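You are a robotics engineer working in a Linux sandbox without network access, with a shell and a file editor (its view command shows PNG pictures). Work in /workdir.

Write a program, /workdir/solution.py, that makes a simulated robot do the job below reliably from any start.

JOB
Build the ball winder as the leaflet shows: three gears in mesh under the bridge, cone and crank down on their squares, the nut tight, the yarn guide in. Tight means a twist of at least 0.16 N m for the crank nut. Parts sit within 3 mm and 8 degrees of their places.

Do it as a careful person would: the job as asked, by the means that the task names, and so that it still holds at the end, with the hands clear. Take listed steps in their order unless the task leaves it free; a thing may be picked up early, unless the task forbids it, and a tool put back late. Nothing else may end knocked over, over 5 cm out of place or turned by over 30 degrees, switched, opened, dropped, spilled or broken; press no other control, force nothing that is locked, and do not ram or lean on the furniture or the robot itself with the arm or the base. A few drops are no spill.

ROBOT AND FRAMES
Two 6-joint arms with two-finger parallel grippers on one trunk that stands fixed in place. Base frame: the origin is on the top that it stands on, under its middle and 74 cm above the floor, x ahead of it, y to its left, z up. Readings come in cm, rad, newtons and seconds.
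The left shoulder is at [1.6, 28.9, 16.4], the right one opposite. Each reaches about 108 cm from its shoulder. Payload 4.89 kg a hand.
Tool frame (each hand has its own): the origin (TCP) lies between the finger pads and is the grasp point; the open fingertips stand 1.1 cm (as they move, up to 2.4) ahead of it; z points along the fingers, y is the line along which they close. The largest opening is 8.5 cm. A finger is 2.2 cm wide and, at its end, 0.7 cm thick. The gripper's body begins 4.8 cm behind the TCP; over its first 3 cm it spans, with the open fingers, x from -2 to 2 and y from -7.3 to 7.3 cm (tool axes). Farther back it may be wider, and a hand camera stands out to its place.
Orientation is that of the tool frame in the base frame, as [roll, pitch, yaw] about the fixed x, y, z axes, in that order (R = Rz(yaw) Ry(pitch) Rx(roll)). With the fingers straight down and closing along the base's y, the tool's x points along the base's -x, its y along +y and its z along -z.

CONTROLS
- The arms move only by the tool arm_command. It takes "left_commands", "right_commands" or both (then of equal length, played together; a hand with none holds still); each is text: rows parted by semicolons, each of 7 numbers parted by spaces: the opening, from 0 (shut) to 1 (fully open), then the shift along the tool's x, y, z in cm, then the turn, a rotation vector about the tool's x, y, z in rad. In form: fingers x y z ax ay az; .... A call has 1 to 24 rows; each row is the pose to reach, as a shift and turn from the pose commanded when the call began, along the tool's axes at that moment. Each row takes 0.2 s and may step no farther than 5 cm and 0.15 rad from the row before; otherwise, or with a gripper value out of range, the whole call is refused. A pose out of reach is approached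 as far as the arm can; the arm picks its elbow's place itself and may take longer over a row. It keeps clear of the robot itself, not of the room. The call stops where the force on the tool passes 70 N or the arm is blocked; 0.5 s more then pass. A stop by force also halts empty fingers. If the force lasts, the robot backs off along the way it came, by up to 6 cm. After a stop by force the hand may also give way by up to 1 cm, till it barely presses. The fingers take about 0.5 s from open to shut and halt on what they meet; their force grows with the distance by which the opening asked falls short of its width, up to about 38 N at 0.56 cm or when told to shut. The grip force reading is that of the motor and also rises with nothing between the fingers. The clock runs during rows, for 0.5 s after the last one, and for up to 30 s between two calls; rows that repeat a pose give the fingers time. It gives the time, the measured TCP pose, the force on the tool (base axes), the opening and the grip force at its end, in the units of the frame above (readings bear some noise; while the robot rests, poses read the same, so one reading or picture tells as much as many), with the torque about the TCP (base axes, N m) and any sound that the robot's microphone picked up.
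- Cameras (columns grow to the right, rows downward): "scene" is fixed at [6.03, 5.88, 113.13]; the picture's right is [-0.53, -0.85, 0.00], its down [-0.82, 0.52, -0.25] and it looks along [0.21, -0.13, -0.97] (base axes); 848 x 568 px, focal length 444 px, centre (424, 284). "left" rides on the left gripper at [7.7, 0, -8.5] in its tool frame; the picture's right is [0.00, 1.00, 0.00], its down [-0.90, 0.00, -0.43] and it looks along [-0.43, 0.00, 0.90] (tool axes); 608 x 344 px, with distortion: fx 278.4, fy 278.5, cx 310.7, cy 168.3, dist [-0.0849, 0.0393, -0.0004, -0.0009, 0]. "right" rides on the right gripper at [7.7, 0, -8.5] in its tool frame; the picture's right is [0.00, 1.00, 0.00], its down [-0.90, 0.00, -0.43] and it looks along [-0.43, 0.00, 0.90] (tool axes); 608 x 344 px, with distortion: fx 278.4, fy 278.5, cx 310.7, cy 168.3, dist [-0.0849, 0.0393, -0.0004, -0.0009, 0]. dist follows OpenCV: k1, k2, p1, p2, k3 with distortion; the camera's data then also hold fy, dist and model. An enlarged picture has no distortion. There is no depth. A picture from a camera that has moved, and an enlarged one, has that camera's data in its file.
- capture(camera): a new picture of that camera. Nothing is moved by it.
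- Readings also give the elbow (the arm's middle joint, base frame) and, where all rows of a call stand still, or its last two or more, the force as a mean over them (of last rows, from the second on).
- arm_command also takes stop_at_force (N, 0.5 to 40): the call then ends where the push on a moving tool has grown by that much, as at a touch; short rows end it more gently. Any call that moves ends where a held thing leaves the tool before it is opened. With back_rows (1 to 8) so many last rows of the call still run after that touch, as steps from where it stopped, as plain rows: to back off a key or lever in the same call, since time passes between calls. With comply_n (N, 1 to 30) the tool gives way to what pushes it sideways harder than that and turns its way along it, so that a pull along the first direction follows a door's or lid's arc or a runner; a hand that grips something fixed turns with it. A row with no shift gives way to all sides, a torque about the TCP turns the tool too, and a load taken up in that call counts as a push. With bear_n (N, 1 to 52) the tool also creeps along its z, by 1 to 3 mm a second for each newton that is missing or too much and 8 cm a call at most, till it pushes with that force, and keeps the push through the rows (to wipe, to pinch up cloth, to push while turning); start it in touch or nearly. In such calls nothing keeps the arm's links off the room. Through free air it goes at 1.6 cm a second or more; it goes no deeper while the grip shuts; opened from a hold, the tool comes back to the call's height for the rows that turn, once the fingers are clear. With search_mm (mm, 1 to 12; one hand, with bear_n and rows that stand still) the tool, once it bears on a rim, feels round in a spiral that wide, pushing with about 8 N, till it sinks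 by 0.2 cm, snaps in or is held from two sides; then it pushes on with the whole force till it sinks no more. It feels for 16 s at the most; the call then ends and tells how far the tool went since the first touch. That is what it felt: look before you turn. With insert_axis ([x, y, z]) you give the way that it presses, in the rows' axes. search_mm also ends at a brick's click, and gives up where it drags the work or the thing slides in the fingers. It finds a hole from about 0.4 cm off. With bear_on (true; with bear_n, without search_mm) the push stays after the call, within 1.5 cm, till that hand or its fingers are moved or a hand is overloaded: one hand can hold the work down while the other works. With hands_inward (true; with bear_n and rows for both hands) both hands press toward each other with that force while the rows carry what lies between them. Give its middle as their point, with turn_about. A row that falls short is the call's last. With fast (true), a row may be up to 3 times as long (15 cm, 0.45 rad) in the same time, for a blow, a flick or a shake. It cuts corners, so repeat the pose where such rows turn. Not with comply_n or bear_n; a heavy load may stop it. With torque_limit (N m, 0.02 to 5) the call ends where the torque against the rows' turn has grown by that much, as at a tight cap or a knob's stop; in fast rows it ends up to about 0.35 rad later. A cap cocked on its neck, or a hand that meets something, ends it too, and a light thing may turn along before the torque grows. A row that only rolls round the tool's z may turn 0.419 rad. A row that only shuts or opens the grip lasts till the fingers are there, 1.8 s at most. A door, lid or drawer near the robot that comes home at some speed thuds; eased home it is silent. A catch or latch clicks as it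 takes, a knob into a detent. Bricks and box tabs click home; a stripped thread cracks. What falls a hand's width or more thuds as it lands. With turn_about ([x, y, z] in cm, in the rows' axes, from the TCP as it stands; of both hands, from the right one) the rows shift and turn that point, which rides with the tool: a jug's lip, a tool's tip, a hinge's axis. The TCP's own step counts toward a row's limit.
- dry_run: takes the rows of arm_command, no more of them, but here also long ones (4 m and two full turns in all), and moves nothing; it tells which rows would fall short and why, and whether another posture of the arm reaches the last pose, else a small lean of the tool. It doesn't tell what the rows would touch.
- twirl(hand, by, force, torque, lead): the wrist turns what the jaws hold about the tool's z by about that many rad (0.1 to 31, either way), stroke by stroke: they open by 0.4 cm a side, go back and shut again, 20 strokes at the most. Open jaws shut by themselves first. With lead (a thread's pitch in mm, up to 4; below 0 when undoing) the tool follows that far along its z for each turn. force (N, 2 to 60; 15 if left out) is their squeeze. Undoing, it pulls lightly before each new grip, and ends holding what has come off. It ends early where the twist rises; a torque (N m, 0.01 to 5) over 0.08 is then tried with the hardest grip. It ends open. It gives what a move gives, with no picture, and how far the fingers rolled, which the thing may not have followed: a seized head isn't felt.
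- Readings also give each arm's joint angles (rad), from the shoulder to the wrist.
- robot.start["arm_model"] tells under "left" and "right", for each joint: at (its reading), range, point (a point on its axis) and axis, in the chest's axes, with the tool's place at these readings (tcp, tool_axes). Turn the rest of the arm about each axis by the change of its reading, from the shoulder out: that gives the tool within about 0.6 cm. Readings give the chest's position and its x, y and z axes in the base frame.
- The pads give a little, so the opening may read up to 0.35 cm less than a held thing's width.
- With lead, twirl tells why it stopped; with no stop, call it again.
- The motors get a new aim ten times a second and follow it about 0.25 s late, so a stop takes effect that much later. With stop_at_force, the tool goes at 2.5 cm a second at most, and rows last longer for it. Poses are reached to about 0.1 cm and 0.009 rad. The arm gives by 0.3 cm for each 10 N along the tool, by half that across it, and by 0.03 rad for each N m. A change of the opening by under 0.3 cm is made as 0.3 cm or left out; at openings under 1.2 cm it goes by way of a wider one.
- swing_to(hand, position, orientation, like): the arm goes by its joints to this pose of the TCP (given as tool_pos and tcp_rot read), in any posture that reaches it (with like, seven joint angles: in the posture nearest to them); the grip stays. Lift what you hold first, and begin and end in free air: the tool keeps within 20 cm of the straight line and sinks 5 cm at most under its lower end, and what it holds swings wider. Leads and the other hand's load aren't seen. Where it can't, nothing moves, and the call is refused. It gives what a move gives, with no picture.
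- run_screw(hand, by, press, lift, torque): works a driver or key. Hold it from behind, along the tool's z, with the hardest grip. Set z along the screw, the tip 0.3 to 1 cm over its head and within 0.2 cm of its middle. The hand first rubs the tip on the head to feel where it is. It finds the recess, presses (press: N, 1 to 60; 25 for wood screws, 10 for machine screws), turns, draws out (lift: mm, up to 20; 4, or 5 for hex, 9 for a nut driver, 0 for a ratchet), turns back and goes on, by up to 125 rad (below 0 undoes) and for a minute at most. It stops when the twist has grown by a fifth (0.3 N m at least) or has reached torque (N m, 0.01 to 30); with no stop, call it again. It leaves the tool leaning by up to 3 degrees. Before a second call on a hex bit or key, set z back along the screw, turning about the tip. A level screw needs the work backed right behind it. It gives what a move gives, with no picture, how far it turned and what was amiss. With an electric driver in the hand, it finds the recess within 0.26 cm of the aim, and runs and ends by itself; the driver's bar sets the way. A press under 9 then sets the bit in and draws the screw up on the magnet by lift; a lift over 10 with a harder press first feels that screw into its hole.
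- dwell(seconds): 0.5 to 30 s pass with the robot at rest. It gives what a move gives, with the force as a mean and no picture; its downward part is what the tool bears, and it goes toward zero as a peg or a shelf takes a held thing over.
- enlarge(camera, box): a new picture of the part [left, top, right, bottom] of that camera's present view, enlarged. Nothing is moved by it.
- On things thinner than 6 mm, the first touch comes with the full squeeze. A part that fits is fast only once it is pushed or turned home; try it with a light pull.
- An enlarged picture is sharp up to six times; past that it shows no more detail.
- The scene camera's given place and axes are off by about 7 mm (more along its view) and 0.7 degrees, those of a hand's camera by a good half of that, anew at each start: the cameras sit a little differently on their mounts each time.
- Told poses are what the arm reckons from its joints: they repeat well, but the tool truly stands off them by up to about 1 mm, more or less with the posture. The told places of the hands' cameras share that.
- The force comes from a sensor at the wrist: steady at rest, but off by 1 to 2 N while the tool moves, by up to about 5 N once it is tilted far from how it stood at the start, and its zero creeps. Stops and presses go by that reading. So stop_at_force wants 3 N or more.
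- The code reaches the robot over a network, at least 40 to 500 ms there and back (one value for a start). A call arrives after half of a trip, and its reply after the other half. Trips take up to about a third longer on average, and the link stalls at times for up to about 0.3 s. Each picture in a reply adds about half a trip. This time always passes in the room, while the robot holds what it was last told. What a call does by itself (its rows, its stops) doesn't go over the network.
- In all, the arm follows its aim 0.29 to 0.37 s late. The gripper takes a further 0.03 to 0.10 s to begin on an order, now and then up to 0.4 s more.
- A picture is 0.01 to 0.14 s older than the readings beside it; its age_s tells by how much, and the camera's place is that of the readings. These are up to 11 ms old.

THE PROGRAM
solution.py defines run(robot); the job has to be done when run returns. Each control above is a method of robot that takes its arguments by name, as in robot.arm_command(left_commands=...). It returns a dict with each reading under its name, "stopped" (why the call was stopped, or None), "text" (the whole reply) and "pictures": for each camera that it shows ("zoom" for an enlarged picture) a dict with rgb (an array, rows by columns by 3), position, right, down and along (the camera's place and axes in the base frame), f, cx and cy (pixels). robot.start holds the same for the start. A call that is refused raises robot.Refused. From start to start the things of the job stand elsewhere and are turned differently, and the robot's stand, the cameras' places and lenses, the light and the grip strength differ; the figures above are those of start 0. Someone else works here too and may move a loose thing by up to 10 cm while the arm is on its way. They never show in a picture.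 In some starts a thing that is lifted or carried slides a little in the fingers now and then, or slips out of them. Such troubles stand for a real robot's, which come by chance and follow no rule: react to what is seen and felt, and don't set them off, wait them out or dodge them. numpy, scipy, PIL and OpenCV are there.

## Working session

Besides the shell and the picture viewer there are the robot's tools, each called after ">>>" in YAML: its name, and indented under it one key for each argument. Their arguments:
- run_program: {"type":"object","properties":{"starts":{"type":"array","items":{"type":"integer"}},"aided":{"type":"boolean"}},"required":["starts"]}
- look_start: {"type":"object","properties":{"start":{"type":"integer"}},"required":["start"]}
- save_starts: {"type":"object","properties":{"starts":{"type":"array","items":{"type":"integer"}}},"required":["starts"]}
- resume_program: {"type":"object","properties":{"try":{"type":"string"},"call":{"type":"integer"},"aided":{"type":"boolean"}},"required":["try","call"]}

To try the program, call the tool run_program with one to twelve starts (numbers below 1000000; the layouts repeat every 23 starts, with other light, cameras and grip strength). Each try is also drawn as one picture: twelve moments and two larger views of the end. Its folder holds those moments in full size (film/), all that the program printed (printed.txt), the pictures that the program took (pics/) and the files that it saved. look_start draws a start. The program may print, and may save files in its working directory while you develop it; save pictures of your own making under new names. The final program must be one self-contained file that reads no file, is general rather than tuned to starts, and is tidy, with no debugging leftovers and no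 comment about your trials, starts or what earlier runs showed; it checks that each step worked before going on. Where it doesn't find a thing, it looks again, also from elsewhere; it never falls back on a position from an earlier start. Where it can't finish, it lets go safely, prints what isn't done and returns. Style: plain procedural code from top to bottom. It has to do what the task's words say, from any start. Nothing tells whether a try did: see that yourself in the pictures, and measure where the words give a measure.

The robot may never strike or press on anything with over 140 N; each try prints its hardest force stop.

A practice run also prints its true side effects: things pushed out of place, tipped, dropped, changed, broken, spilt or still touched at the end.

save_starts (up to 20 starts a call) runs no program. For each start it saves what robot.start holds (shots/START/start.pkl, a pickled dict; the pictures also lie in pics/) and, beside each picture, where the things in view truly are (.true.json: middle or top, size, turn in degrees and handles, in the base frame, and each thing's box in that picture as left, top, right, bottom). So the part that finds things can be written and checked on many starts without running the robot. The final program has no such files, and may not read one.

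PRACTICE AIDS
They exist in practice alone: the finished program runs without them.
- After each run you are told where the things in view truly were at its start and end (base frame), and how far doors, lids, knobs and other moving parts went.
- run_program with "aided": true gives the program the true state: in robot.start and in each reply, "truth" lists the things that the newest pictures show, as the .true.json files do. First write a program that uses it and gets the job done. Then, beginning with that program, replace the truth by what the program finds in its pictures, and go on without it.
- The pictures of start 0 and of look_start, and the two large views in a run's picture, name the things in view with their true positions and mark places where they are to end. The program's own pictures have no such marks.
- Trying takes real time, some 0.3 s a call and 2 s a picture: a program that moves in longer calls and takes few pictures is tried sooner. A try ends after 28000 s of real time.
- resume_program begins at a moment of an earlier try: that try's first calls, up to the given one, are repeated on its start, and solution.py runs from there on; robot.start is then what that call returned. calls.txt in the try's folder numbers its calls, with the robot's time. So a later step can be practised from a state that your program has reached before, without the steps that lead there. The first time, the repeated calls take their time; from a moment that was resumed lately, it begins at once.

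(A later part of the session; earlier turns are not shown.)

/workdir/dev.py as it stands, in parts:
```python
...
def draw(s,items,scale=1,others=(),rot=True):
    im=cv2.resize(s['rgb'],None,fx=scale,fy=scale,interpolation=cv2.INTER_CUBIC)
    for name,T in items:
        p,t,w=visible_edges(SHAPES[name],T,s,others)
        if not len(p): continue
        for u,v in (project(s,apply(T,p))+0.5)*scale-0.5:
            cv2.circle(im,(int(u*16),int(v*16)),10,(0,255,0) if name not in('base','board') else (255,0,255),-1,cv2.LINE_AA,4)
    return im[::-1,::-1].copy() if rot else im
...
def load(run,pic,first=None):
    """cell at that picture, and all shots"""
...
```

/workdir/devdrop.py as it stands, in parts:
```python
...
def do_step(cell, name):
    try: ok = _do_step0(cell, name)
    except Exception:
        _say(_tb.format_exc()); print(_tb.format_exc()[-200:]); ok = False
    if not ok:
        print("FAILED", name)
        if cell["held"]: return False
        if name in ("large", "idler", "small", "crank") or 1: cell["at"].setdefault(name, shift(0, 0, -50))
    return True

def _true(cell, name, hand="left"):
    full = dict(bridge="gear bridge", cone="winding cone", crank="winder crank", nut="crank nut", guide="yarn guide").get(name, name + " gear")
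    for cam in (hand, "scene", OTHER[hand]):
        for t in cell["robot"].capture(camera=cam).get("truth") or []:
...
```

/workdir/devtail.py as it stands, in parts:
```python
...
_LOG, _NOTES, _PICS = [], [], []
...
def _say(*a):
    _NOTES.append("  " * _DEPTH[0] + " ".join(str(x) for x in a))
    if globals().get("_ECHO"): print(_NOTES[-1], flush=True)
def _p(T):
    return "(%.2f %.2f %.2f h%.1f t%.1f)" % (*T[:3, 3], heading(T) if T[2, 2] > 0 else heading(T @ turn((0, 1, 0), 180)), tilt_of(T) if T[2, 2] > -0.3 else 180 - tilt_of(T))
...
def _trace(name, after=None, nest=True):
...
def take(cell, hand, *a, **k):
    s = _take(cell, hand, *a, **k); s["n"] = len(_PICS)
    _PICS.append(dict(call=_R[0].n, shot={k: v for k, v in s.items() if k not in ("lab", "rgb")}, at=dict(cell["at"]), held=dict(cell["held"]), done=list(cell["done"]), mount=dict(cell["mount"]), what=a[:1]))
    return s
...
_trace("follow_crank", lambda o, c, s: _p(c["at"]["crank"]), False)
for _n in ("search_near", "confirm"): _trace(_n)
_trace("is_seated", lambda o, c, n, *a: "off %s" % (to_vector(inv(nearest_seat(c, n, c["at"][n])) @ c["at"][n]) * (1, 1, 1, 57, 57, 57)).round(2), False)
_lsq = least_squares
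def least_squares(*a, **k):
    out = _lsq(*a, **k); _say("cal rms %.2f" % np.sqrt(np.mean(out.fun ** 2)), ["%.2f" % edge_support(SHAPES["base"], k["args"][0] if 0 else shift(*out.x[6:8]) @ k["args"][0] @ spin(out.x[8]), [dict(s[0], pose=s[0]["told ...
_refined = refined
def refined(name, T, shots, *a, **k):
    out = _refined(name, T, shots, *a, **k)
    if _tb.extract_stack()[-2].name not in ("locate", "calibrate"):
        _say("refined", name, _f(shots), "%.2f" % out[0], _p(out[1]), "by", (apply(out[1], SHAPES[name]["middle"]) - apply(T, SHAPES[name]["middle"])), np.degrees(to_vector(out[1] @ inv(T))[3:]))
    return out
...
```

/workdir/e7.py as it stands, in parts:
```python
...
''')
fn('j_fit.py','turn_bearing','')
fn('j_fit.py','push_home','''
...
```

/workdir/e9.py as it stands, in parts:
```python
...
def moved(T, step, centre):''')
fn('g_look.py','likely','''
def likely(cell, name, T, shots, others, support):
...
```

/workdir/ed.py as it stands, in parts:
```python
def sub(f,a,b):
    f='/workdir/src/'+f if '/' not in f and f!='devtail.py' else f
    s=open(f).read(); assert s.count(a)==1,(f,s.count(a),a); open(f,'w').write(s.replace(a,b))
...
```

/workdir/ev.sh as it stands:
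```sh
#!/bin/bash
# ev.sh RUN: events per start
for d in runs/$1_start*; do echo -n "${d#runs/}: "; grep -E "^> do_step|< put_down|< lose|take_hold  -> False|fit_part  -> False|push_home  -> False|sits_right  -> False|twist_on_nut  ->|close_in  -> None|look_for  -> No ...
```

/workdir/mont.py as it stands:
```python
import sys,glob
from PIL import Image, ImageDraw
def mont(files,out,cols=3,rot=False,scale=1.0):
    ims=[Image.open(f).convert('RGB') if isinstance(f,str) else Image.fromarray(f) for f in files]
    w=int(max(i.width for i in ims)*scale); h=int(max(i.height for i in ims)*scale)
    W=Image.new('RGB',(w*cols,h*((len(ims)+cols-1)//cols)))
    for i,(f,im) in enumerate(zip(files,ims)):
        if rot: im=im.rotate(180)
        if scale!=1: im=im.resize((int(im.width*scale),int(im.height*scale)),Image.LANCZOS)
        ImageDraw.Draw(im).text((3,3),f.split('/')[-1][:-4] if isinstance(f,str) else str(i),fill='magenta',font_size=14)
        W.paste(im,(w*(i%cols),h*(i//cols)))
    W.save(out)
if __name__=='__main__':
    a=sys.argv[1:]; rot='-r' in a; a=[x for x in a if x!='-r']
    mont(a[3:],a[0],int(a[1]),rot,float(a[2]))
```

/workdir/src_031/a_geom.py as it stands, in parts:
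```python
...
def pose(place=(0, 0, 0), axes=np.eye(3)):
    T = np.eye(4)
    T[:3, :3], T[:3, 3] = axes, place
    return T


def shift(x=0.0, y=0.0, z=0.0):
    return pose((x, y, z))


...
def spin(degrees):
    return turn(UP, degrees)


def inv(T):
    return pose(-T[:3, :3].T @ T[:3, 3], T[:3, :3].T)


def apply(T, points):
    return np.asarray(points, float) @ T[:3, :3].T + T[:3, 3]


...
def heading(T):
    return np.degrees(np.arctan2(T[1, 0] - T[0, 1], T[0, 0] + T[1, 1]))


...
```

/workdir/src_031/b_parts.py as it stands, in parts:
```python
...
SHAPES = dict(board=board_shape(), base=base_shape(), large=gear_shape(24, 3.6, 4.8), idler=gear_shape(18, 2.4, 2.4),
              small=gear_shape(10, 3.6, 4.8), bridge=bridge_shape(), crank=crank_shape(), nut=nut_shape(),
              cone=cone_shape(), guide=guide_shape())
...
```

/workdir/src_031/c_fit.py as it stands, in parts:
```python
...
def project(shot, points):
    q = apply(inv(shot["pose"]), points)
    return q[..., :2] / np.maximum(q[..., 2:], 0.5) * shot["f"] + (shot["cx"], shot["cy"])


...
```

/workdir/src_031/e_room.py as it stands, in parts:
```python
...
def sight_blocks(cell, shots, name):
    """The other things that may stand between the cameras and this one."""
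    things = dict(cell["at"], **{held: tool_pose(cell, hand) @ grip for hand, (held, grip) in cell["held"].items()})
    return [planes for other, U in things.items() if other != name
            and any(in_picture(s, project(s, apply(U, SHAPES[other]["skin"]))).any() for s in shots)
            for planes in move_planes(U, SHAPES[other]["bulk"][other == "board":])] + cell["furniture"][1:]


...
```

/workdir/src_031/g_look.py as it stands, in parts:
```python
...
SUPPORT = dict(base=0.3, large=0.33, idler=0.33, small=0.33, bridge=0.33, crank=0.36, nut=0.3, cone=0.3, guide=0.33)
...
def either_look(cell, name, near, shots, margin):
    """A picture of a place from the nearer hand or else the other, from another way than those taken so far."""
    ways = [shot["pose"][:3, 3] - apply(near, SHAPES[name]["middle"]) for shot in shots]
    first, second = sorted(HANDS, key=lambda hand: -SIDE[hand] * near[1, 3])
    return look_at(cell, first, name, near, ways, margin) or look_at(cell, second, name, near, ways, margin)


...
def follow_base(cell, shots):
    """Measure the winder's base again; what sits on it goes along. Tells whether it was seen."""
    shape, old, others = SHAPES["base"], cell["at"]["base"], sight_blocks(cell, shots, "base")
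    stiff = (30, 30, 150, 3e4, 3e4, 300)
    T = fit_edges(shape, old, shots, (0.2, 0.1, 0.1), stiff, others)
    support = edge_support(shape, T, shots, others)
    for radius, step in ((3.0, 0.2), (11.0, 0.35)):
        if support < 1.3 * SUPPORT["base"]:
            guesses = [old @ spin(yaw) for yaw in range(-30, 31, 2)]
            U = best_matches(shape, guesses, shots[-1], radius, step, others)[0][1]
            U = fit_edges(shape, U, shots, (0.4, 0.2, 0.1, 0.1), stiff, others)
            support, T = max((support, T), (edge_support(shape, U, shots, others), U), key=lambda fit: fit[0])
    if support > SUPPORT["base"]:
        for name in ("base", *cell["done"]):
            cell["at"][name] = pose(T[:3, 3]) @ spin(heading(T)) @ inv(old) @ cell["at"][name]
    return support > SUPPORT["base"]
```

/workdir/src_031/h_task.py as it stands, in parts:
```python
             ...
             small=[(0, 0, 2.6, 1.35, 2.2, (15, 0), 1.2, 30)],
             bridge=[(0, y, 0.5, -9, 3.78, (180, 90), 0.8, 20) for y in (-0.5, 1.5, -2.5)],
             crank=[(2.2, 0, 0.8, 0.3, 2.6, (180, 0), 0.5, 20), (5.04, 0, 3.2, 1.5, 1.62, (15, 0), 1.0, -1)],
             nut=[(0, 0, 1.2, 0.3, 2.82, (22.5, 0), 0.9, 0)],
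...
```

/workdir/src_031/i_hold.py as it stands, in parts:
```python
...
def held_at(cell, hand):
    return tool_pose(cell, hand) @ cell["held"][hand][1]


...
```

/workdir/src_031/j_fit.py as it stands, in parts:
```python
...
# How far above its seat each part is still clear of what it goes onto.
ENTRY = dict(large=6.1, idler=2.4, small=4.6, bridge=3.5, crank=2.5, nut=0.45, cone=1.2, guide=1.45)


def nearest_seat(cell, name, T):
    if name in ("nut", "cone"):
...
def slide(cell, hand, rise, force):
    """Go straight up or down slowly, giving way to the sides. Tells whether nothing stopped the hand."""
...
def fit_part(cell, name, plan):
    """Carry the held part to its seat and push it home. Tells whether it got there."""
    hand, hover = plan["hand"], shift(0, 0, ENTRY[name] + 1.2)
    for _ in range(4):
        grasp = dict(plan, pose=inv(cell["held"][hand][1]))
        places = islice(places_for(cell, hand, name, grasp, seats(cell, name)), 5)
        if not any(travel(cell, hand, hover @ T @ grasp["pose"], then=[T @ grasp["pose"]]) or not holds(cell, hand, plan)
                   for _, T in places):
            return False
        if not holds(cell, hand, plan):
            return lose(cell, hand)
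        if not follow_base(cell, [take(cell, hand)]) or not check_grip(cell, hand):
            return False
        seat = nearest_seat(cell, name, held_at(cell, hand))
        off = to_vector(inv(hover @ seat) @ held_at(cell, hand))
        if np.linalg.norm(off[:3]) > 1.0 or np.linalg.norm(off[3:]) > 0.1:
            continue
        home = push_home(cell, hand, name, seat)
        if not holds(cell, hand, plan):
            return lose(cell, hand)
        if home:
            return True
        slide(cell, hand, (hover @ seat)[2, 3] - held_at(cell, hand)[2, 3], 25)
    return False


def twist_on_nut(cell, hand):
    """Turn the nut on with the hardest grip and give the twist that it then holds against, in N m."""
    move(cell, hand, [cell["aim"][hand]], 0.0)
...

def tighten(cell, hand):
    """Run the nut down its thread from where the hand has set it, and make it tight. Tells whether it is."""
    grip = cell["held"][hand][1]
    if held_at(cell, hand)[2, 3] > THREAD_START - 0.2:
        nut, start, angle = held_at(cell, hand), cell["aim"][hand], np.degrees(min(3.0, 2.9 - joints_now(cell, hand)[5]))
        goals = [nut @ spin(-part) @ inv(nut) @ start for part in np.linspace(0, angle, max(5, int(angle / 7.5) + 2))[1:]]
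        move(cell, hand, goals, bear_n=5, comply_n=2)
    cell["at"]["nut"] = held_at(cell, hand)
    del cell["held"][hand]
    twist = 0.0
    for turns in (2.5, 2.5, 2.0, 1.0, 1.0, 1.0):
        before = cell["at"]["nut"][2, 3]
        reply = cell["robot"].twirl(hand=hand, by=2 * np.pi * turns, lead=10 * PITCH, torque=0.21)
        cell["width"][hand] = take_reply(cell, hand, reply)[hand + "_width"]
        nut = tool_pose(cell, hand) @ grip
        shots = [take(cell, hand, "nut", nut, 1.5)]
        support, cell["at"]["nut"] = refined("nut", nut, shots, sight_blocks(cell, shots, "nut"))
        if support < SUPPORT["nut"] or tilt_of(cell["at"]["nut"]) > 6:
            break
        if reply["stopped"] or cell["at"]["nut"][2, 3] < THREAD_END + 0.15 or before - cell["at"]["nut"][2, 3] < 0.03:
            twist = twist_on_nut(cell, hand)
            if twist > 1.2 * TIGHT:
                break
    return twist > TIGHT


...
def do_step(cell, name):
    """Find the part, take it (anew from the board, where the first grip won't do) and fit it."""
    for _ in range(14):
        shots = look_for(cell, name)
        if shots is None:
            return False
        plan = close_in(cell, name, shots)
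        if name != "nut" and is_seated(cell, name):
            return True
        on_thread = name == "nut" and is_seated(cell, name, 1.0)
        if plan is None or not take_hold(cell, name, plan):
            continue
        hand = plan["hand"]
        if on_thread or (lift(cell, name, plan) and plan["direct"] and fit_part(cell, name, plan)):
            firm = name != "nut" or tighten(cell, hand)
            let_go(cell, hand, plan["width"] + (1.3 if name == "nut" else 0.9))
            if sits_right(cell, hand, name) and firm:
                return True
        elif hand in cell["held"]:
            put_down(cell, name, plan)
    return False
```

```bash
cd /workdir && head -20 runs/032_start97/notes.txt | cut -c1-250; cat > t43.py <<'E'
from dev import *
run=sys.argv[1]; ims=[]
for p in map(int,sys.argv[2:]):
    cell,shots,L,PP=load(run,p); s=shots[p]
    old=cell['at']['base']; others=sight_blocks(cell,[s],'base')
    im=draw(s,[('base',old)],3,others,rot=False)
    uv=project(s,apply(old,SHAPES['base']['corners']))*3
    a=np.maximum(uv.min(0)-30,0).astype(int); b=(uv.max(0)+30).astype(int)
    im=im[a[1]:b[1],a[0]:b[0]][::-1,::-1]
    ims.append(cv2.resize(im,(1400,int(1400*im.shape[0]/im.shape[1]))))
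    print(s['rgb'].shape,s['f'])
cv2.imwrite('v/a.png',np.vstack(ims)[...,::-1])
E
python3 t43.py runs/032_start97 163 161
```

```text
= sightings  base [pic0 pic1 pic2 pic3] -> [[0.38 (22.80 2.20 0.00 h0.0 t0.0)] [0.01 (50.71 -7.80 0.00 h0.0 t0.0)] [0.00 (51.69 -3.61 0.00 h0.0 t0.0)] [0.00 (9.43 30.31 0.00 h0.0 t0.0)]]  
= find_board  [pic0 pic1 pic2 pic3] -> (30.33 2.04 -0.00 h-0.0 t0.0)  
cal rms 0.26 ['0.68', '0.79', '0.72']
= calibrate  right -> True [-0.0857, 0.0362, -0.0484, -0.0079, 0.0029, -0.0001] base (22.71 2.00 0.00 h0.1 t0.0) 
cal rms 0.13 ['0.71', '0.81', '0.69']
= calibrate  left -> True [-0.1488, -0.0194, -0.2477, -0.0058, -0.0013, -0.0003] base (22.64 1.93 0.00 h0.2 t0.0) 
= sightings  large [pic0 pic1 pic2 pic3] -> [[0.14 (20.00 36.90 0.90 h5.0 t0.0)] [0.00 (10.35 -25.30 0.90 h0.0 t0.0)] [0.00 (10.10 -22.10 0.90 h5.0 t0.0)] [0.00 (51.85 10.00 0.00 h0.0 t0.0)]]  
= sightings  idler [pic0 pic1 pic2 pic3] -> [[0.23 (32.25 38.65 0.90 h15.0 t0.0)] [0.01 (49.35 -22.80 0.90 h10.0 t0.0)] [0.01 (5.90 24.25 0.00 h0.0 t0.0)] [0.00 (14.70 9.95 0.90 h15.0 t0.0)]]  
= sightings  small [pic0 pic1 pic2 pic3] -> [[0.28 (33.45 17.70 0.90 h27.0 t0.0)] [0.01 (9.95 -25.35 0.00 h18.0 t0.0)] [0.00 (13.50 -21.35 0.90 h9.0 t0.0)] [0.00 (9.00 -55.75 0.00 h18.0 t0.0)]]  
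= sightings  cone [pic0 pic1 pic2 pic3] -> [[0.40 (37.71 -15.66 0.90 h0.0 t0.0)] [0.17 (55.31 8.91 0.00 h0.0 t0.0)] [0.07 (9.89 -57.03 0.00 h0.0 t0.0)] [0.07 (53.54 12.91 0.90 h0.0 t0.0)]]  
= sightings  nut [pic0 pic1 pic2 pic3] -> [[0.34 (25.05 -28.55 0.90 h11.2 t0.0)] [0.17 (8.95 -25.85 0.00 h11.2 t0.0)] [0.15 (13.90 -21.45 0.90 h0.0 t0.0)] [0.03 (13.75 25.05 0.90 h11.2 t0.0)]]  
= sightings  crank [pic0 pic1 pic2 pic3] -> [[0.59 (8.81 -25.58 0.00 h30.0 t0.0)] [0.08 (56.55 -5.60 0.00 h180.0 t0.0)] [0.08 (24.80 -28.45 0.90 h0.0 t0.0)] [0.06 (12.55 -58.26 0.00 h140.0 t0.0)]]  (4s)
> do_step  large #48 t=68
  > look_for  large #48 t=68
    > confirm  large (20.00 36.90 0.90 h5.0 t0.0) #48 t=68
      = locate  large [pic10] (20.00 36.90 0.90 h5.0 t0.0) -> [0.72 (20.14 37.06 1.06 h52.6 t2.4)]  
    < confirm  -> [pic10]  
  < look_for  -> [pic10]  
  > close_in  large [pic10] #52 t=85
    refined large [pic11] 0.84 (20.10 37.06 1.04 h52.6 t0.1) by [ 0.05  0.02 -0.02] [-0.74  2.24 -0.02]
(346, 608, 3) 266.2
(346, 608, 3) 266.2
```

View /workdir/v/a.png

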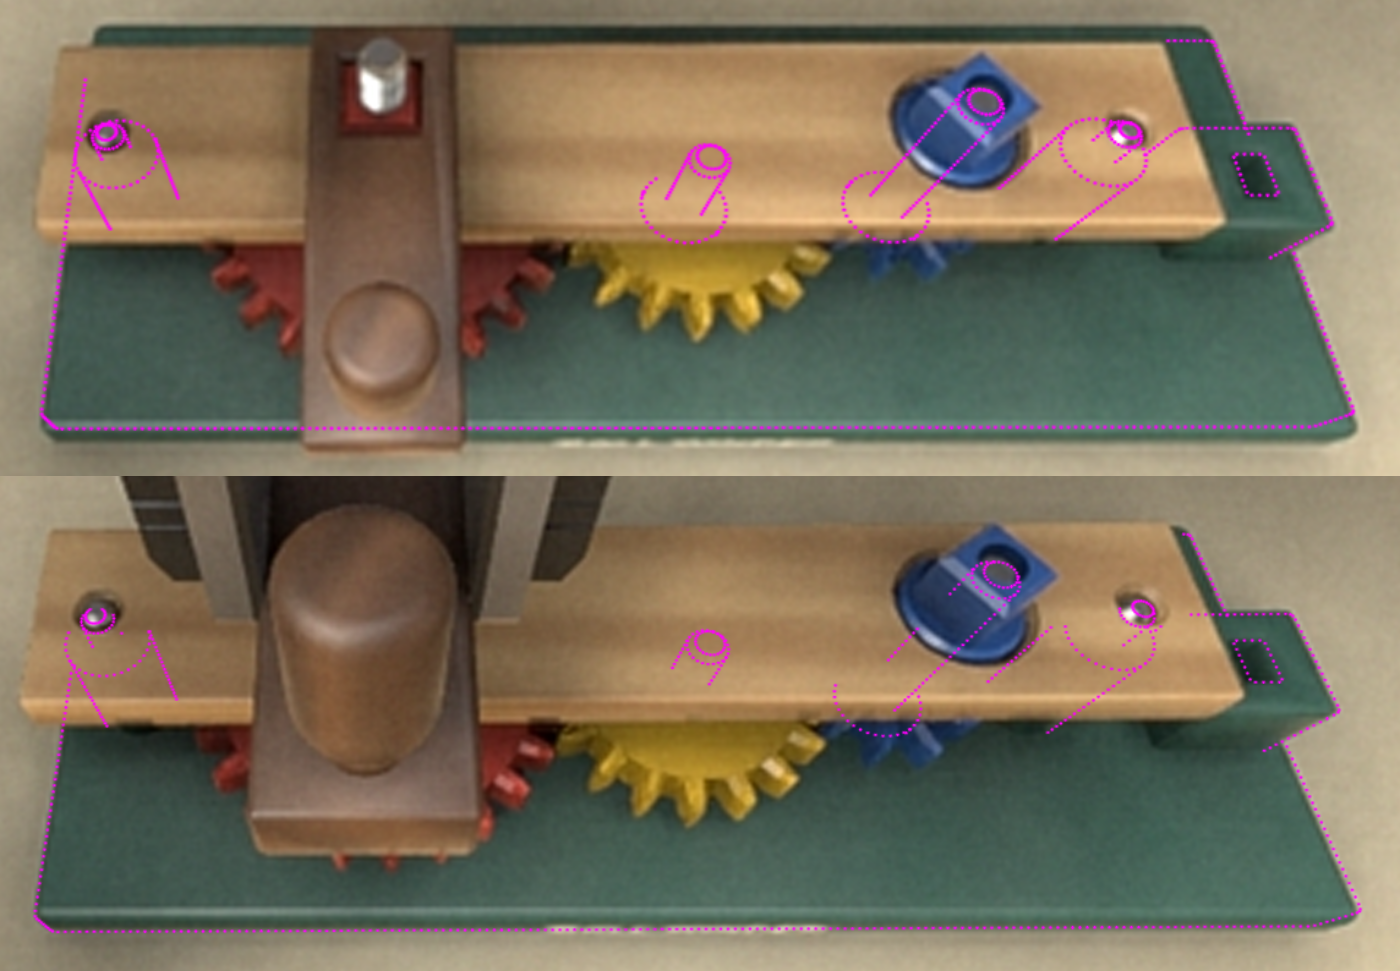

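```bash
cd /workdir && python3 - <<'E'
import pickle, numpy as np
PP=pickle.load(open('runs/032_start97/shots.pkl','rb'))
for p in (40,80,120,140,148,152,161,163,192):
    print(p,{n:'%.1e'%np.abs(T[:3,:3].T@T[:3,:3]-np.eye(3)).max() for n,T in PP[p]['at'].items()})
E
```

```text
40 {'base': '2.2e-14', 'board': '6.7e-16', 'guide': '6.7e-16', 'bridge': '6.7e-16', 'cone': '0.0e+00', 'nut': '2.7e-19', 'crank': '7.4e-18', 'large': '2.3e-14', 'idler': '1.0e-14'}
80 {'base': '3.6e-10', 'board': '6.7e-16', 'guide': '6.7e-16', 'bridge': '6.7e-16', 'cone': '0.0e+00', 'nut': '2.7e-19', 'crank': '7.4e-18', 'large': '3.6e-10', 'idler': '2.2e-10'}
120 {'base': '1.2e-05', 'board': '6.7e-16', 'guide': '6.7e-16', 'bridge': '6.7e-16', 'cone': '0.0e+00', 'nut': '2.7e-19', 'crank': '7.4e-18', 'large': '1.2e-05', 'idler': '7.1e-06'}
140 {'base': '3.0e-03', 'board': '6.7e-16', 'guide': '6.7e-16', 'bridge': '6.7e-16', 'cone': '0.0e+00', 'nut': '2.7e-19', 'crank': '7.4e-18', 'large': '3.0e-03', 'idler': '1.8e-03'}
148 {'base': '1.2e-02', 'board': '6.7e-16', 'guide': '6.7e-16', 'bridge': '6.7e-16', 'cone': '0.0e+00', 'nut': '2.7e-19', 'crank': '7.4e-18', 'large': '1.2e-02', 'idler': '7.2e-03', 'small': '1.6e-15'}
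152 {'base': '2.4e-02', 'board': '6.7e-16', 'guide': '6.7e-16', 'cone': '0.0e+00', 'nut': '2.7e-19', 'crank': '7.4e-18', 'large': '2.4e-02', 'idler': '1.4e-02', 'small': '2.4e-15'}
161 {'base': '9.2e-02', 'board': '6.7e-16', 'guide': '6.7e-16', 'cone': '0.0e+00', 'nut': '2.7e-19', 'large': '9.2e-02', 'idler': '5.5e-02', 'small': '4.6e-02', 'bridge': '8.9e-16'}
163 {'base': '1.8e-01', 'board': '6.7e-16', 'guide': '6.7e-16', 'cone': '0.0e+00', 'nut': '2.7e-19', 'large': '1.8e-01', 'idler': '1.1e-01', 'small': '1.0e-01', 'bridge': '9.2e-02', 'crank': '1.6e-15'}
192 {'base': '3.2e-01', 'board': '6.7e-16', 'guide': '6.7e-16', 'cone': '0.0e+00', 'nut': '2.7e-19', 'large': '3.2e-01', 'idler': '1.9e-01', 'small': '2.0e-01', 'bridge': '2.5e-01'}
```

```bash
cd /workdir && python3 - <<'E'
from ed import *
sub('g_look.py','''        for name in ("base", *cell["done"]):
            cell["at"][name] = pose(T[:3, 3]) @ spin(heading(T)) @ inv(old) @ cell["at"][name]
''','''        carried = pose(T[:3, 3]) @ spin(heading(T) - heading(old)) @ pose(-old[:3, 3])
        for name in ("base", *cell["done"]):
            cell["at"][name] = carried @ cell["at"][name]
''')
sub('h_task.py','''             bridge=[(0, y, 0.5, -9, 3.78, (180, 90), 0.8, 20) for y in (-0.5, 1.5, -2.5)],
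''','''             bridge=[(0, y, 0.5, floor, 3.78, (180, 90), depth, 20)
                     for floor, depth in ((-9, 0.8), (0.2, 0.3)) for y in (-0.5, 1.5, -2.5)],
''')
E
sed -n 1,200p t26.py; cat mkresume.py; ./dr.sh 032 | cut -c1-260
```

```text
import os; os.environ['OMP_NUM_THREADS']='1'; os.environ['OPENBLAS_NUM_THREADS']='1'
from dev import *
from dev import _NoRobot
from multiprocessing import Pool
cv2.setNumThreads(1)
cases=pickle.load(open('bench.pkl','rb')); R=pickle.load(open('bench_out.pkl','rb'))
seen=set(); todo=[]
for i,sup,d,dt,_,T in R:
    c=cases[i]; key=(c['run'],c['name'],tuple(np.round(c['truth']['centre'])))
    if d<0.7 and abs(dt)<8 and key not in seen and (len(sys.argv)<2 or c['name'] in sys.argv or str(i) in sys.argv): seen.add(key); todo.append((i,T))
def one(a):
    i,T=a; c=cases[i]; name=c['name']; cell=dict(c['cell'],robot=_NoRobot()); cell['at']=dict(cell['at'],**{name:T}); t=time.time(); out=[]
    for k in range(4):
        p=next(plans_for(cell,name),None)
        if p is None: out.append('NONE'); break
        tool=cell['at'][name]@p['pose']
        out.append('%s%s c%.0f l%.0f'%(p['hand'][0],' DIRECT' if p['direct'] else '',p['cost'],180-tilt_of(tool)))
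        if p['direct']: break
        U=next(places_for(cell,p['hand'],name,p,rests(cell,name,p,free_spot(cell,p['hand'],name))))[1]
        out.append('->t%.0f'%tilt_of(U))
        if tilt_of(U)<50 and name!='guide': U=resting(cell,name,U[:3,3],spin(heading(U)))
        elif name=='guide': 
            z=unit(U[:3,2]*(1,1,0)); U=resting(cell,name,apply(U,SHAPES[name]['middle']),pose(axes=np.c_[np.cross(UP,z),UP,z]))
        else: U=shift(0,0,-0.25)@U
        cell['at'][name]=U
    return '#%d %s %s (%.0f %.0f %.1f) t%.0f: %s  %.0fs'%(i,c['run'][5:],name,*c['truth']['centre'],tilt_of(T),' '.join(out),time.time()-t)
with Pool(2) as p:
    for r in p.imap(one,todo): print(r,flush=True)
"""python3 mkresume.py RUN PIC bodyfile : builds solution.py that goes on from that picture's call"""
import sys,pickle,base64,glob,zlib,numpy as np
run,pic,body=sys.argv[1],int(sys.argv[2]),(sys.argv+[''])[3]
L=pickle.load(open(run+'/log.pkl','rb')); P=pickle.load(open(run+'/shots.pkl','rb'))[pic]
n=P['call']; k=[i for i,e in enumerate(L) if e[0]=='enlarge'][pic]; start=dict(L[0][2])
start['pictures']={h:dict(f=p['f'],cx=p['cx'],cy=p['cy'],rgb=np.zeros(p['rgb'].shape,np.uint8)) for h,p in start['pictures'].items()}
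start.pop('truth',None)
now=[o for nm,kw,o in L[:k+1] if isinstance(o,dict) and 'left_tool_pos' in o][-1]
now={k:v for k,v in now.items() if k not in('pictures','truth')}
width={h:start[h+'_width'] if start[h+'_grasp_force']<20 else 0.0 for h in ('left','right')}
for nm,kw,o in L[:k+1]:
    if nm=='arm_command':
        for h in width:
            if h+'_commands' in kw: width[h]=8.5*float(kw[h+'_commands'].split(';')[-1].split()[0])
st=dict(start=start,now=now,width=width,at=P['at'],held=P['held'],done=P['done'],mount=P['mount'],extra=P.get('extra',{}),n=n)
src=''.join(open(f).read() for f in sorted(glob.glob('src/*.py')))
src+='''
import pickle as _pk, base64 as _b64, zlib as _z
_ST=_pk.loads(_z.decompress(_b64.b64decode("%s")))
def resumed(robot):
    robot.start=_ST["start"]; robot.n=_ST["n"]
    cell=dict(robot=robot,now=_ST["now"],moved=False,lost=False,at=_ST["at"],held=_ST["held"],done=_ST["done"],mount=_ST["mount"],width=_ST["width"],
              arm={hand: read_arm(robot.start, hand) for hand in HANDS},**_ST["extra"])
    cell["aim"], cell["furniture"] = {hand: tool_pose(cell, hand) for hand in HANDS}, furniture(cell)
    cell["parked"] = {hand: balls_of(arm, joints_for(arm, parking(hand))) for hand, arm in cell["arm"].items()}; cell["tried"]=[]
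    return cell
def find_things(cell):
    global STEPS
    STEPS = STEPS[len(cell["done"]):]
    return True
new_cell = resumed
'''%base64.b64encode(zlib.compress(pickle.dumps(st))).decode()
src+=(open(body).read() if body else '')+open('devtail.py').read()
compile(src,'s','exec'); open('solution.py','w').write(src)
print('resume',run,'call',n,'held',{h:v[0] for h,v in P['held'].items()},'done',P['done'])
32_start100: ok TH! 
   idler (39 13 13) [40.7 17.1 2.1] tilt 0 : ok slip PUSH! ok pd ok 
   guide (31 -22 13) [37.0 -22.2 1.5] tilt 90 : slip ok 
32_start101: ok 
   idler (26 6 13) [28.9 8.9 3.3] tilt 28 : slip 
   idler (22 1 9) [29.9 8.7 3.6] tilt 5 : ok pd ok 
   cone (25 -4 16) [29.6 -6.9 5.9] tilt 5 : ok 
   guide (22 -9 13) [31.3 -13.5 1.5] tilt 90 : pd 
   guide (22 -10 12) [22.7 -9.2 7.7] tilt 0 : ok 
32_start102: slip 
   large (22 3 13) [19.9 3.8 3.6] tilt 20 : ok 
   idler (38 18 14) [38.3 21.2 2.1] tilt 0 : ok 
   bridge (27 -1 11) [33.7 -0.7 2.1] tilt 160 : slip pd slip pd pd pd slip pd pd pd pd pd pd slip pd pd pd ok pd 
   nut (35 -4 11) [38.0 -6.3 2.3] tilt 90 : pd ok 
   cone (27 -7 15) [40.1 -2.2 3.7] tilt 108 : pd 
   cone (36 -15 16) [38.8 -18.5 4.9] tilt 0 : ok 
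32_start97: ok 
   small (28 4 11) [27.8 8.7 3.6] tilt 57 : pd 
   small (24 -1 11) [27.3 1.6 4.5] tilt 0 : PUSH! PUSH! PUSH! PUSH! pd PUSH! PUSH! PUSH! PUSH! pd PUSH! PUSH! PUSH! PUSH! pd PUSH! PUSH! PUSH! PUSH! pd PUSH! PUSH! PUSH! PUSH! pd PUSH! PUSH! PUSH! PUSH! pd PUSH! PUSH! PUSH! PUSH! pd PUSH! PUSH! PUSH! PUSH! pd 
   crank (20 8 12) [19.6 8.7 7.9] tilt 20 : 
   crank (19 8 12) [19.6 8.7 7.9] tilt 20 : sv pd pd pd SIT! pd pd pd pd pd pd ok pd pd pd pd pd pd 
   nut (20 1 13) [25.8 -1.7 3.5] tilt 90 : sv sv CI! sv CI! sv sv sv LF! ok pd pd pd 
   cone (25 -12 16) [28.8 -14.5 4.9] tilt 0 : pd 
   cone (34 -20 16) [36.8 -23.3 4.9] tilt 0 : pd pd pd pd pd pd pd pd ok 
   guide (20 -16 13) [24.3 -14.1 1.9] tilt 84 : CI! sv CI! sv CI! sv CI! sv sv sv CI! sv sv CI! sv TH! sv sv CI! sv CI! sv CI! sv CI! sv CI! sv CI! ok 
32_start98: 
   large (20 18 12) [19.1 21.8 3.3] tilt 0 : ok slip TH! ok 
   bridge (28 2 13) [31.9 2.2 2.1] tilt 12 : ok 
   crank (17 -1 11) [8.0 0.0 1.3] tilt 90 : CI! CI! CI! CI! CI! CI! CI! CI! CI! CI! CI! CI! CI! ok pd pd ok 
   cone (26 -6 16) [31.3 -9.6 5.5] tilt 10 : ok 
   guide (24 -12 13) [28.6 -10.1 1.5] tilt 90 : TH! TH! TH! TH! TH! TH! TH! TH! TH! TH! TH! TH! TH! ok 
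32_start99: 
   large (24 12 14) [22.9 15.9 3.3] tilt 0 : ok 
   bridge (35 -2 13) [39.1 -2.9 2.2] tilt 0 : 
   bridge (33 -2 13) [36.5 -2.8 2.0] tilt 13 : pd pd pd pd pd pd pd pd pd pd pd pd ok 
   crank (25 3 16) [17.3 3.3 1.5] tilt 108 : pd pd 
   crank (35 -4 13) [42.5 1.4 3.7] tilt 11 : ok pd 
   nut (34 -2 11) [37.6 -6.3 1.9] tilt 0 : ok 
   cone (30 -10 16) [33.6 -13.6 6.2] tilt 24 : 
   cone (30 -9 15) [40.4 -11.6 3.7] tilt 108 : pd ok 
```

```bash
cd /workdir && python3 - <<'E'
from ed import *
sub('j_fit.py','''ENTRY = dict(large=6.1, idler=2.4, small=4.6, bridge=3.5, crank=2.5, nut=0.45, cone=1.2, guide=1.45)
''','''ENTRY = dict(large=6.1, idler=2.4, small=4.6, bridge=3.5, crank=2.5, nut=0.45, cone=1.2, guide=1.45)
# The gear by whose turn a part has to be set.
MATES = dict(idler="large", small="idler", crank="large")
''')
sub('j_fit.py','''def tighten(cell, hand):''','''def follow_gear(cell, name):
    """See how a gear on the winder is turned now, since whatever touches the train may turn it."""
    shot = either_look(cell, name, shift(0, 0, 2.5) @ cell["at"][name], [], 2.0)
    if shot and follow_base(cell, [take(cell, shot["hand"])]):
        old = cell["at"][name]
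        support, T = refined(name, old, [shot], sight_blocks(cell, [shot], name))
        if support > SUPPORT[name]:
            cell["at"][name] = old @ spin(heading(T) - heading(old))


def tighten(cell, hand):''')
sub('j_fit.py','''    for _ in range(14):
        shots = look_for(cell, name)
''','''    for _ in range(14):
        if name in MATES:
            follow_gear(cell, MATES[name])
        shots = look_for(cell, name)
''')
sub('j_fit.py','''    hand, hover = plan["hand"], shift(0, 0, ENTRY[name] + 1.2)
    for _ in range(4):
''','''    hand, hover, pushes = plan["hand"], shift(0, 0, ENTRY[name] + 1.2), 0
    for _ in range(4):
''')
sub('j_fit.py','''        slide(cell, hand, (hover @ seat)[2, 3] - held_at(cell, hand)[2, 3], 25)
    return False
''','''        slide(cell, hand, (hover @ seat)[2, 3] - held_at(cell, hand)[2, 3], 25)
        pushes += 1
        if pushes == 2:
            break
    return False
''')
sub('devtail.py','''for _n in ("search_near", "confirm"): _trace(_n)
''','''for _n in ("search_near", "confirm"): _trace(_n)
def _tr(name):
    full = dict(bridge="gear bridge", cone="winding cone", crank="winder crank", nut="crank nut", guide="yarn guide").get(name, name + " gear")
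    for e in _LOG[::-1][:6]:
        for t in (isinstance(e[2], dict) and e[2].get("truth")) or []:
            if t["name"] == full: return "true %s yaw %s" % (t["centre"], t["yaw"])
_trace("follow_gear", lambda o, c, n: "%s %s" % (_p(c["at"][n]), _tr(n)))
''')
sub('/workdir/devdrop.py','''        print("FAILED", name)
        if cell["held"]: return False
        if name in ("large", "idler", "small", "crank") or 1: cell["at"].setdefault(name, shift(0, 0, -50))
    return True
''','''        print("FAILED", name)
    return ok
_look_for0 = look_for
def look_for(cell, name):
    import time
    if time.process_time() > 1000 or cell["now"]["time"] > 4000: _say("CAP"); print("CAP"); return None
    return _look_for0(cell, name)
''')
E
grep -n "TH\|take_hold\|close_in\|plan\[" runs/032_start98/notes.txt | tail -32 | cut -c1-220
```

```text
603:  > close_in  guide [pic123 pic124] #650 t=1648
606:  < close_in  -> plan[right direct=False cost=24.3 w=3.2/5.4 G=(0.00 3.15 5.50 h90.0 t90.0)]  (4s)
608:  > take_hold  guide plan[right direct=False cost=24.3 w=3.2/5.4 G=(0.00 3.15 5.50 h90.0 t90.0)] #655 t=1671
610:  < take_hold  -> False  
617:  > close_in  guide [pic126 pic127] #668 t=1698
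620:  < close_in  -> plan[right direct=False cost=25.5 w=3.2/5.4 G=(-0.00 -3.15 5.50 h90.0 t90.0)]  (4s)
622:  > take_hold  guide plan[right direct=False cost=25.5 w=3.2/5.4 G=(-0.00 -3.15 5.50 h90.0 t90.0)] #672 t=1717
624:  < take_hold  -> False  
631:  > close_in  guide [pic129 pic130] #685 t=1746
634:  < close_in  -> plan[right direct=False cost=22.0 w=3.2/5.4 G=(-0.00 -2.82 6.72 h90.0 t60.0)]  
636:  > take_hold  guide plan[right direct=False cost=22.0 w=3.2/5.4 G=(-0.00 -2.82 6.72 h90.0 t60.0)] #689 t=1763
638:  < take_hold  -> False  
645:  > close_in  guide [pic132 pic133] #702 t=1790
652:  < close_in  -> plan[right direct=False cost=28.6 w=3.2/5.4 G=(-0.00 -3.06 6.13 h-90.0 t105.0)]  (11s)
654:  > take_hold  guide plan[right direct=False cost=28.6 w=3.2/5.4 G=(-0.00 -3.06 6.13 h-90.0 t105.0)] #714 t=1827
656:  < take_hold  -> False  
663:  > close_in  guide [pic137 pic138] #726 t=1852
666:  < close_in  -> plan[right direct=False cost=27.5 w=3.2/5.4 G=(-0.00 -3.15 5.50 h90.0 t90.0)]  (5s)
668:  > take_hold  guide plan[right direct=False cost=27.5 w=3.2/5.4 G=(-0.00 -3.15 5.50 h90.0 t90.0)] #731 t=1874
670:  < take_hold  -> False  
677:  > close_in  guide [pic140 pic141] #744 t=1901
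680:  < close_in  -> plan[right direct=False cost=28.8 w=3.2/5.4 G=(-0.00 -3.15 5.50 h-90.0 t90.0)]  (5s)
682:  > take_hold  guide plan[right direct=False cost=28.8 w=3.2/5.4 G=(-0.00 -3.15 5.50 h-90.0 t90.0)] #749 t=1924
684:  < take_hold  -> False  
691:  > close_in  guide [pic143 pic144] #762 t=1951
694:  < close_in  -> plan[right direct=False cost=29.5 w=3.2/5.4 G=(-0.00 -3.15 5.50 h90.0 t90.0)]  (5s)
696:  > take_hold  guide plan[right direct=False cost=29.5 w=3.2/5.4 G=(-0.00 -3.15 5.50 h90.0 t90.0)] #767 t=1974
698:  < take_hold  -> False  
705:  > close_in  guide [pic146 pic147] #780 t=2002
708:  < close_in  -> plan[right direct=False cost=30.8 w=3.2/5.4 G=(-0.00 -3.15 5.50 h-90.0 t90.0)]  (5s)
710:  > take_hold  guide plan[right direct=False cost=30.8 w=3.2/5.4 G=(-0.00 -3.15 5.50 h-90.0 t90.0)] #785 t=2024
712:  < take_hold  -> False  
```

```bash
cd /workdir && ls runs | sed 's/_start.*//' | uniq -c | tr '\n' ' '; echo; for r in 026 028 030 031; do ./ev.sh $r 2>/dev/null | cut -c1-170; done
```

```text
      1 002       1 004       1 005       1 006       1 007       1 008      12 009       1 010       1 011       1 012       3 013       1 014       1 015       1 016       1 017       1 018       1 019       1 020       1 021       6 022       6 023      10 024       6 025      12 026       8 027      10 028       1 029      10 030       8 031       6 032 
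026_start31: [nu] pd 0.04 0.29 [gu] 
026_start32: [id] TH! sv [nu] pd 0.00 0.29 [gu] 
026_start35: [nu] CI! CI! CI! CI! CI! CI! CI! CI! 
026_start36: [br] srch [nu] 0.39 [gu] 
026_start38: [la] srch PUSH! [nu] pd 0.01 0.28 [gu] 
026_start40: [nu] srch 0.04 0.45 [gu] 
026_start42: [sm] LOSE FIT! sv [cr] pd LOSE FIT! LOSE FIT! [nu] 0.03 0.43 [co] PUSH! [gu] 
026_start45: [cr] pd [nu] 0.02 0.37 [gu] 
026_start47: [la] CI! sv [nu] 0.48 [co] PUSH! PUSH! PUSH! [gu] 
026_start51: [la] LOSE FIT! sv [cr] pd [nu] pd 0.42 [gu] 
026_start53: [nu] pd srch 0.03 0.46 [co] PUSH! [gu] 
026_start55: [nu] pd srch 0.06 0.37 [gu] 
028_start66: [cr] pd [nu] pd 0.02 0.44 [co] PUSH! PUSH! PUSH! srch PUSH! FIT! pd [gu] 
028_start67: [cr] pd [nu] 0.04 0.48 [co] LOSE FIT! [gu] 
028_start68: [id] LOSE FIT! [br] srch PUSH! [cr] pd [nu] 0.33 [co] PUSH! PUSH! PUSH! PUSH! FIT! pd CI! [gu] 
028_start70: [la] CI! [nu] 0.01 0.28 [gu] 
028_start71: [sm] srch [nu] 0.05 0.40 [gu] 
028_start73: [cr] pd srch [nu] TH! 0.46 [gu] 
028_start74: [la] srch PUSH! [cr] LOSE pd LOSE pd pd LOSE FIT! LOSE pd [nu] pd 0.36 [gu] 
028_start76: [nu] pd srch 0.32 [co] PUSH! PUSH! PUSH! PUSH! FIT! pd [gu] 
028_start79: [la] LOSE FIT! [id] LOSE FIT! [nu] pd 0.03 0.25 [gu] 
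028_start80: [cr] pd [nu] pd 0.44 [gu] 
030_start81: [la] LOSE FIT! [cr] CI! pd [nu] pd 0.29 [gu] 
030_start82: [nu] pd srch 0.03 0.33 [gu] 
030_start83: [nu] TH! TH! TH! sv sv sv LF! 
030_start84: [nu] pd 0.26 [gu] 
030_start85: [nu] 0.03 0.34 [gu] 
030_start86: [nu] pd 0.31 [gu] 
030_start87: [nu] 0.05 0.39 [gu] 
030_start88: [cr] pd [nu] pd srch 0.02 0.39 [gu] 
030_start89: [cr] pd [nu] pd srch 0.02 0.42 [gu] 
030_start90: [la] LOSE FIT! [id] TH! [cr] pd [nu] pd 0.01 0.30 [gu] LOSE FIT! pd pd pd pd pd srch SIT! 
031_start83: [nu] pd pd 0.01 0.30 [gu] 
031_start90: [id] LOSE FIT! TH! [cr] pd [nu] pd 0.02 0.31 [gu] LOSE FIT! pd 
031_start91: [cr] pd LOSE FIT! [nu] pd srch 0.01 0.30 [gu] 
031_start92: [cr] pd [nu] pd srch 0.04 0.35 [gu] 
031_start93: [nu] TH! srch 0.04 0.43 [gu] 
031_start94: [nu] 0.05 0.34 [gu] 
031_start95: [cr] pd [nu] pd 0.02 0.25 [gu] 
031_start96: [la] CI! [cr] pd [nu] pd 0.03 0.36 [gu] 
```

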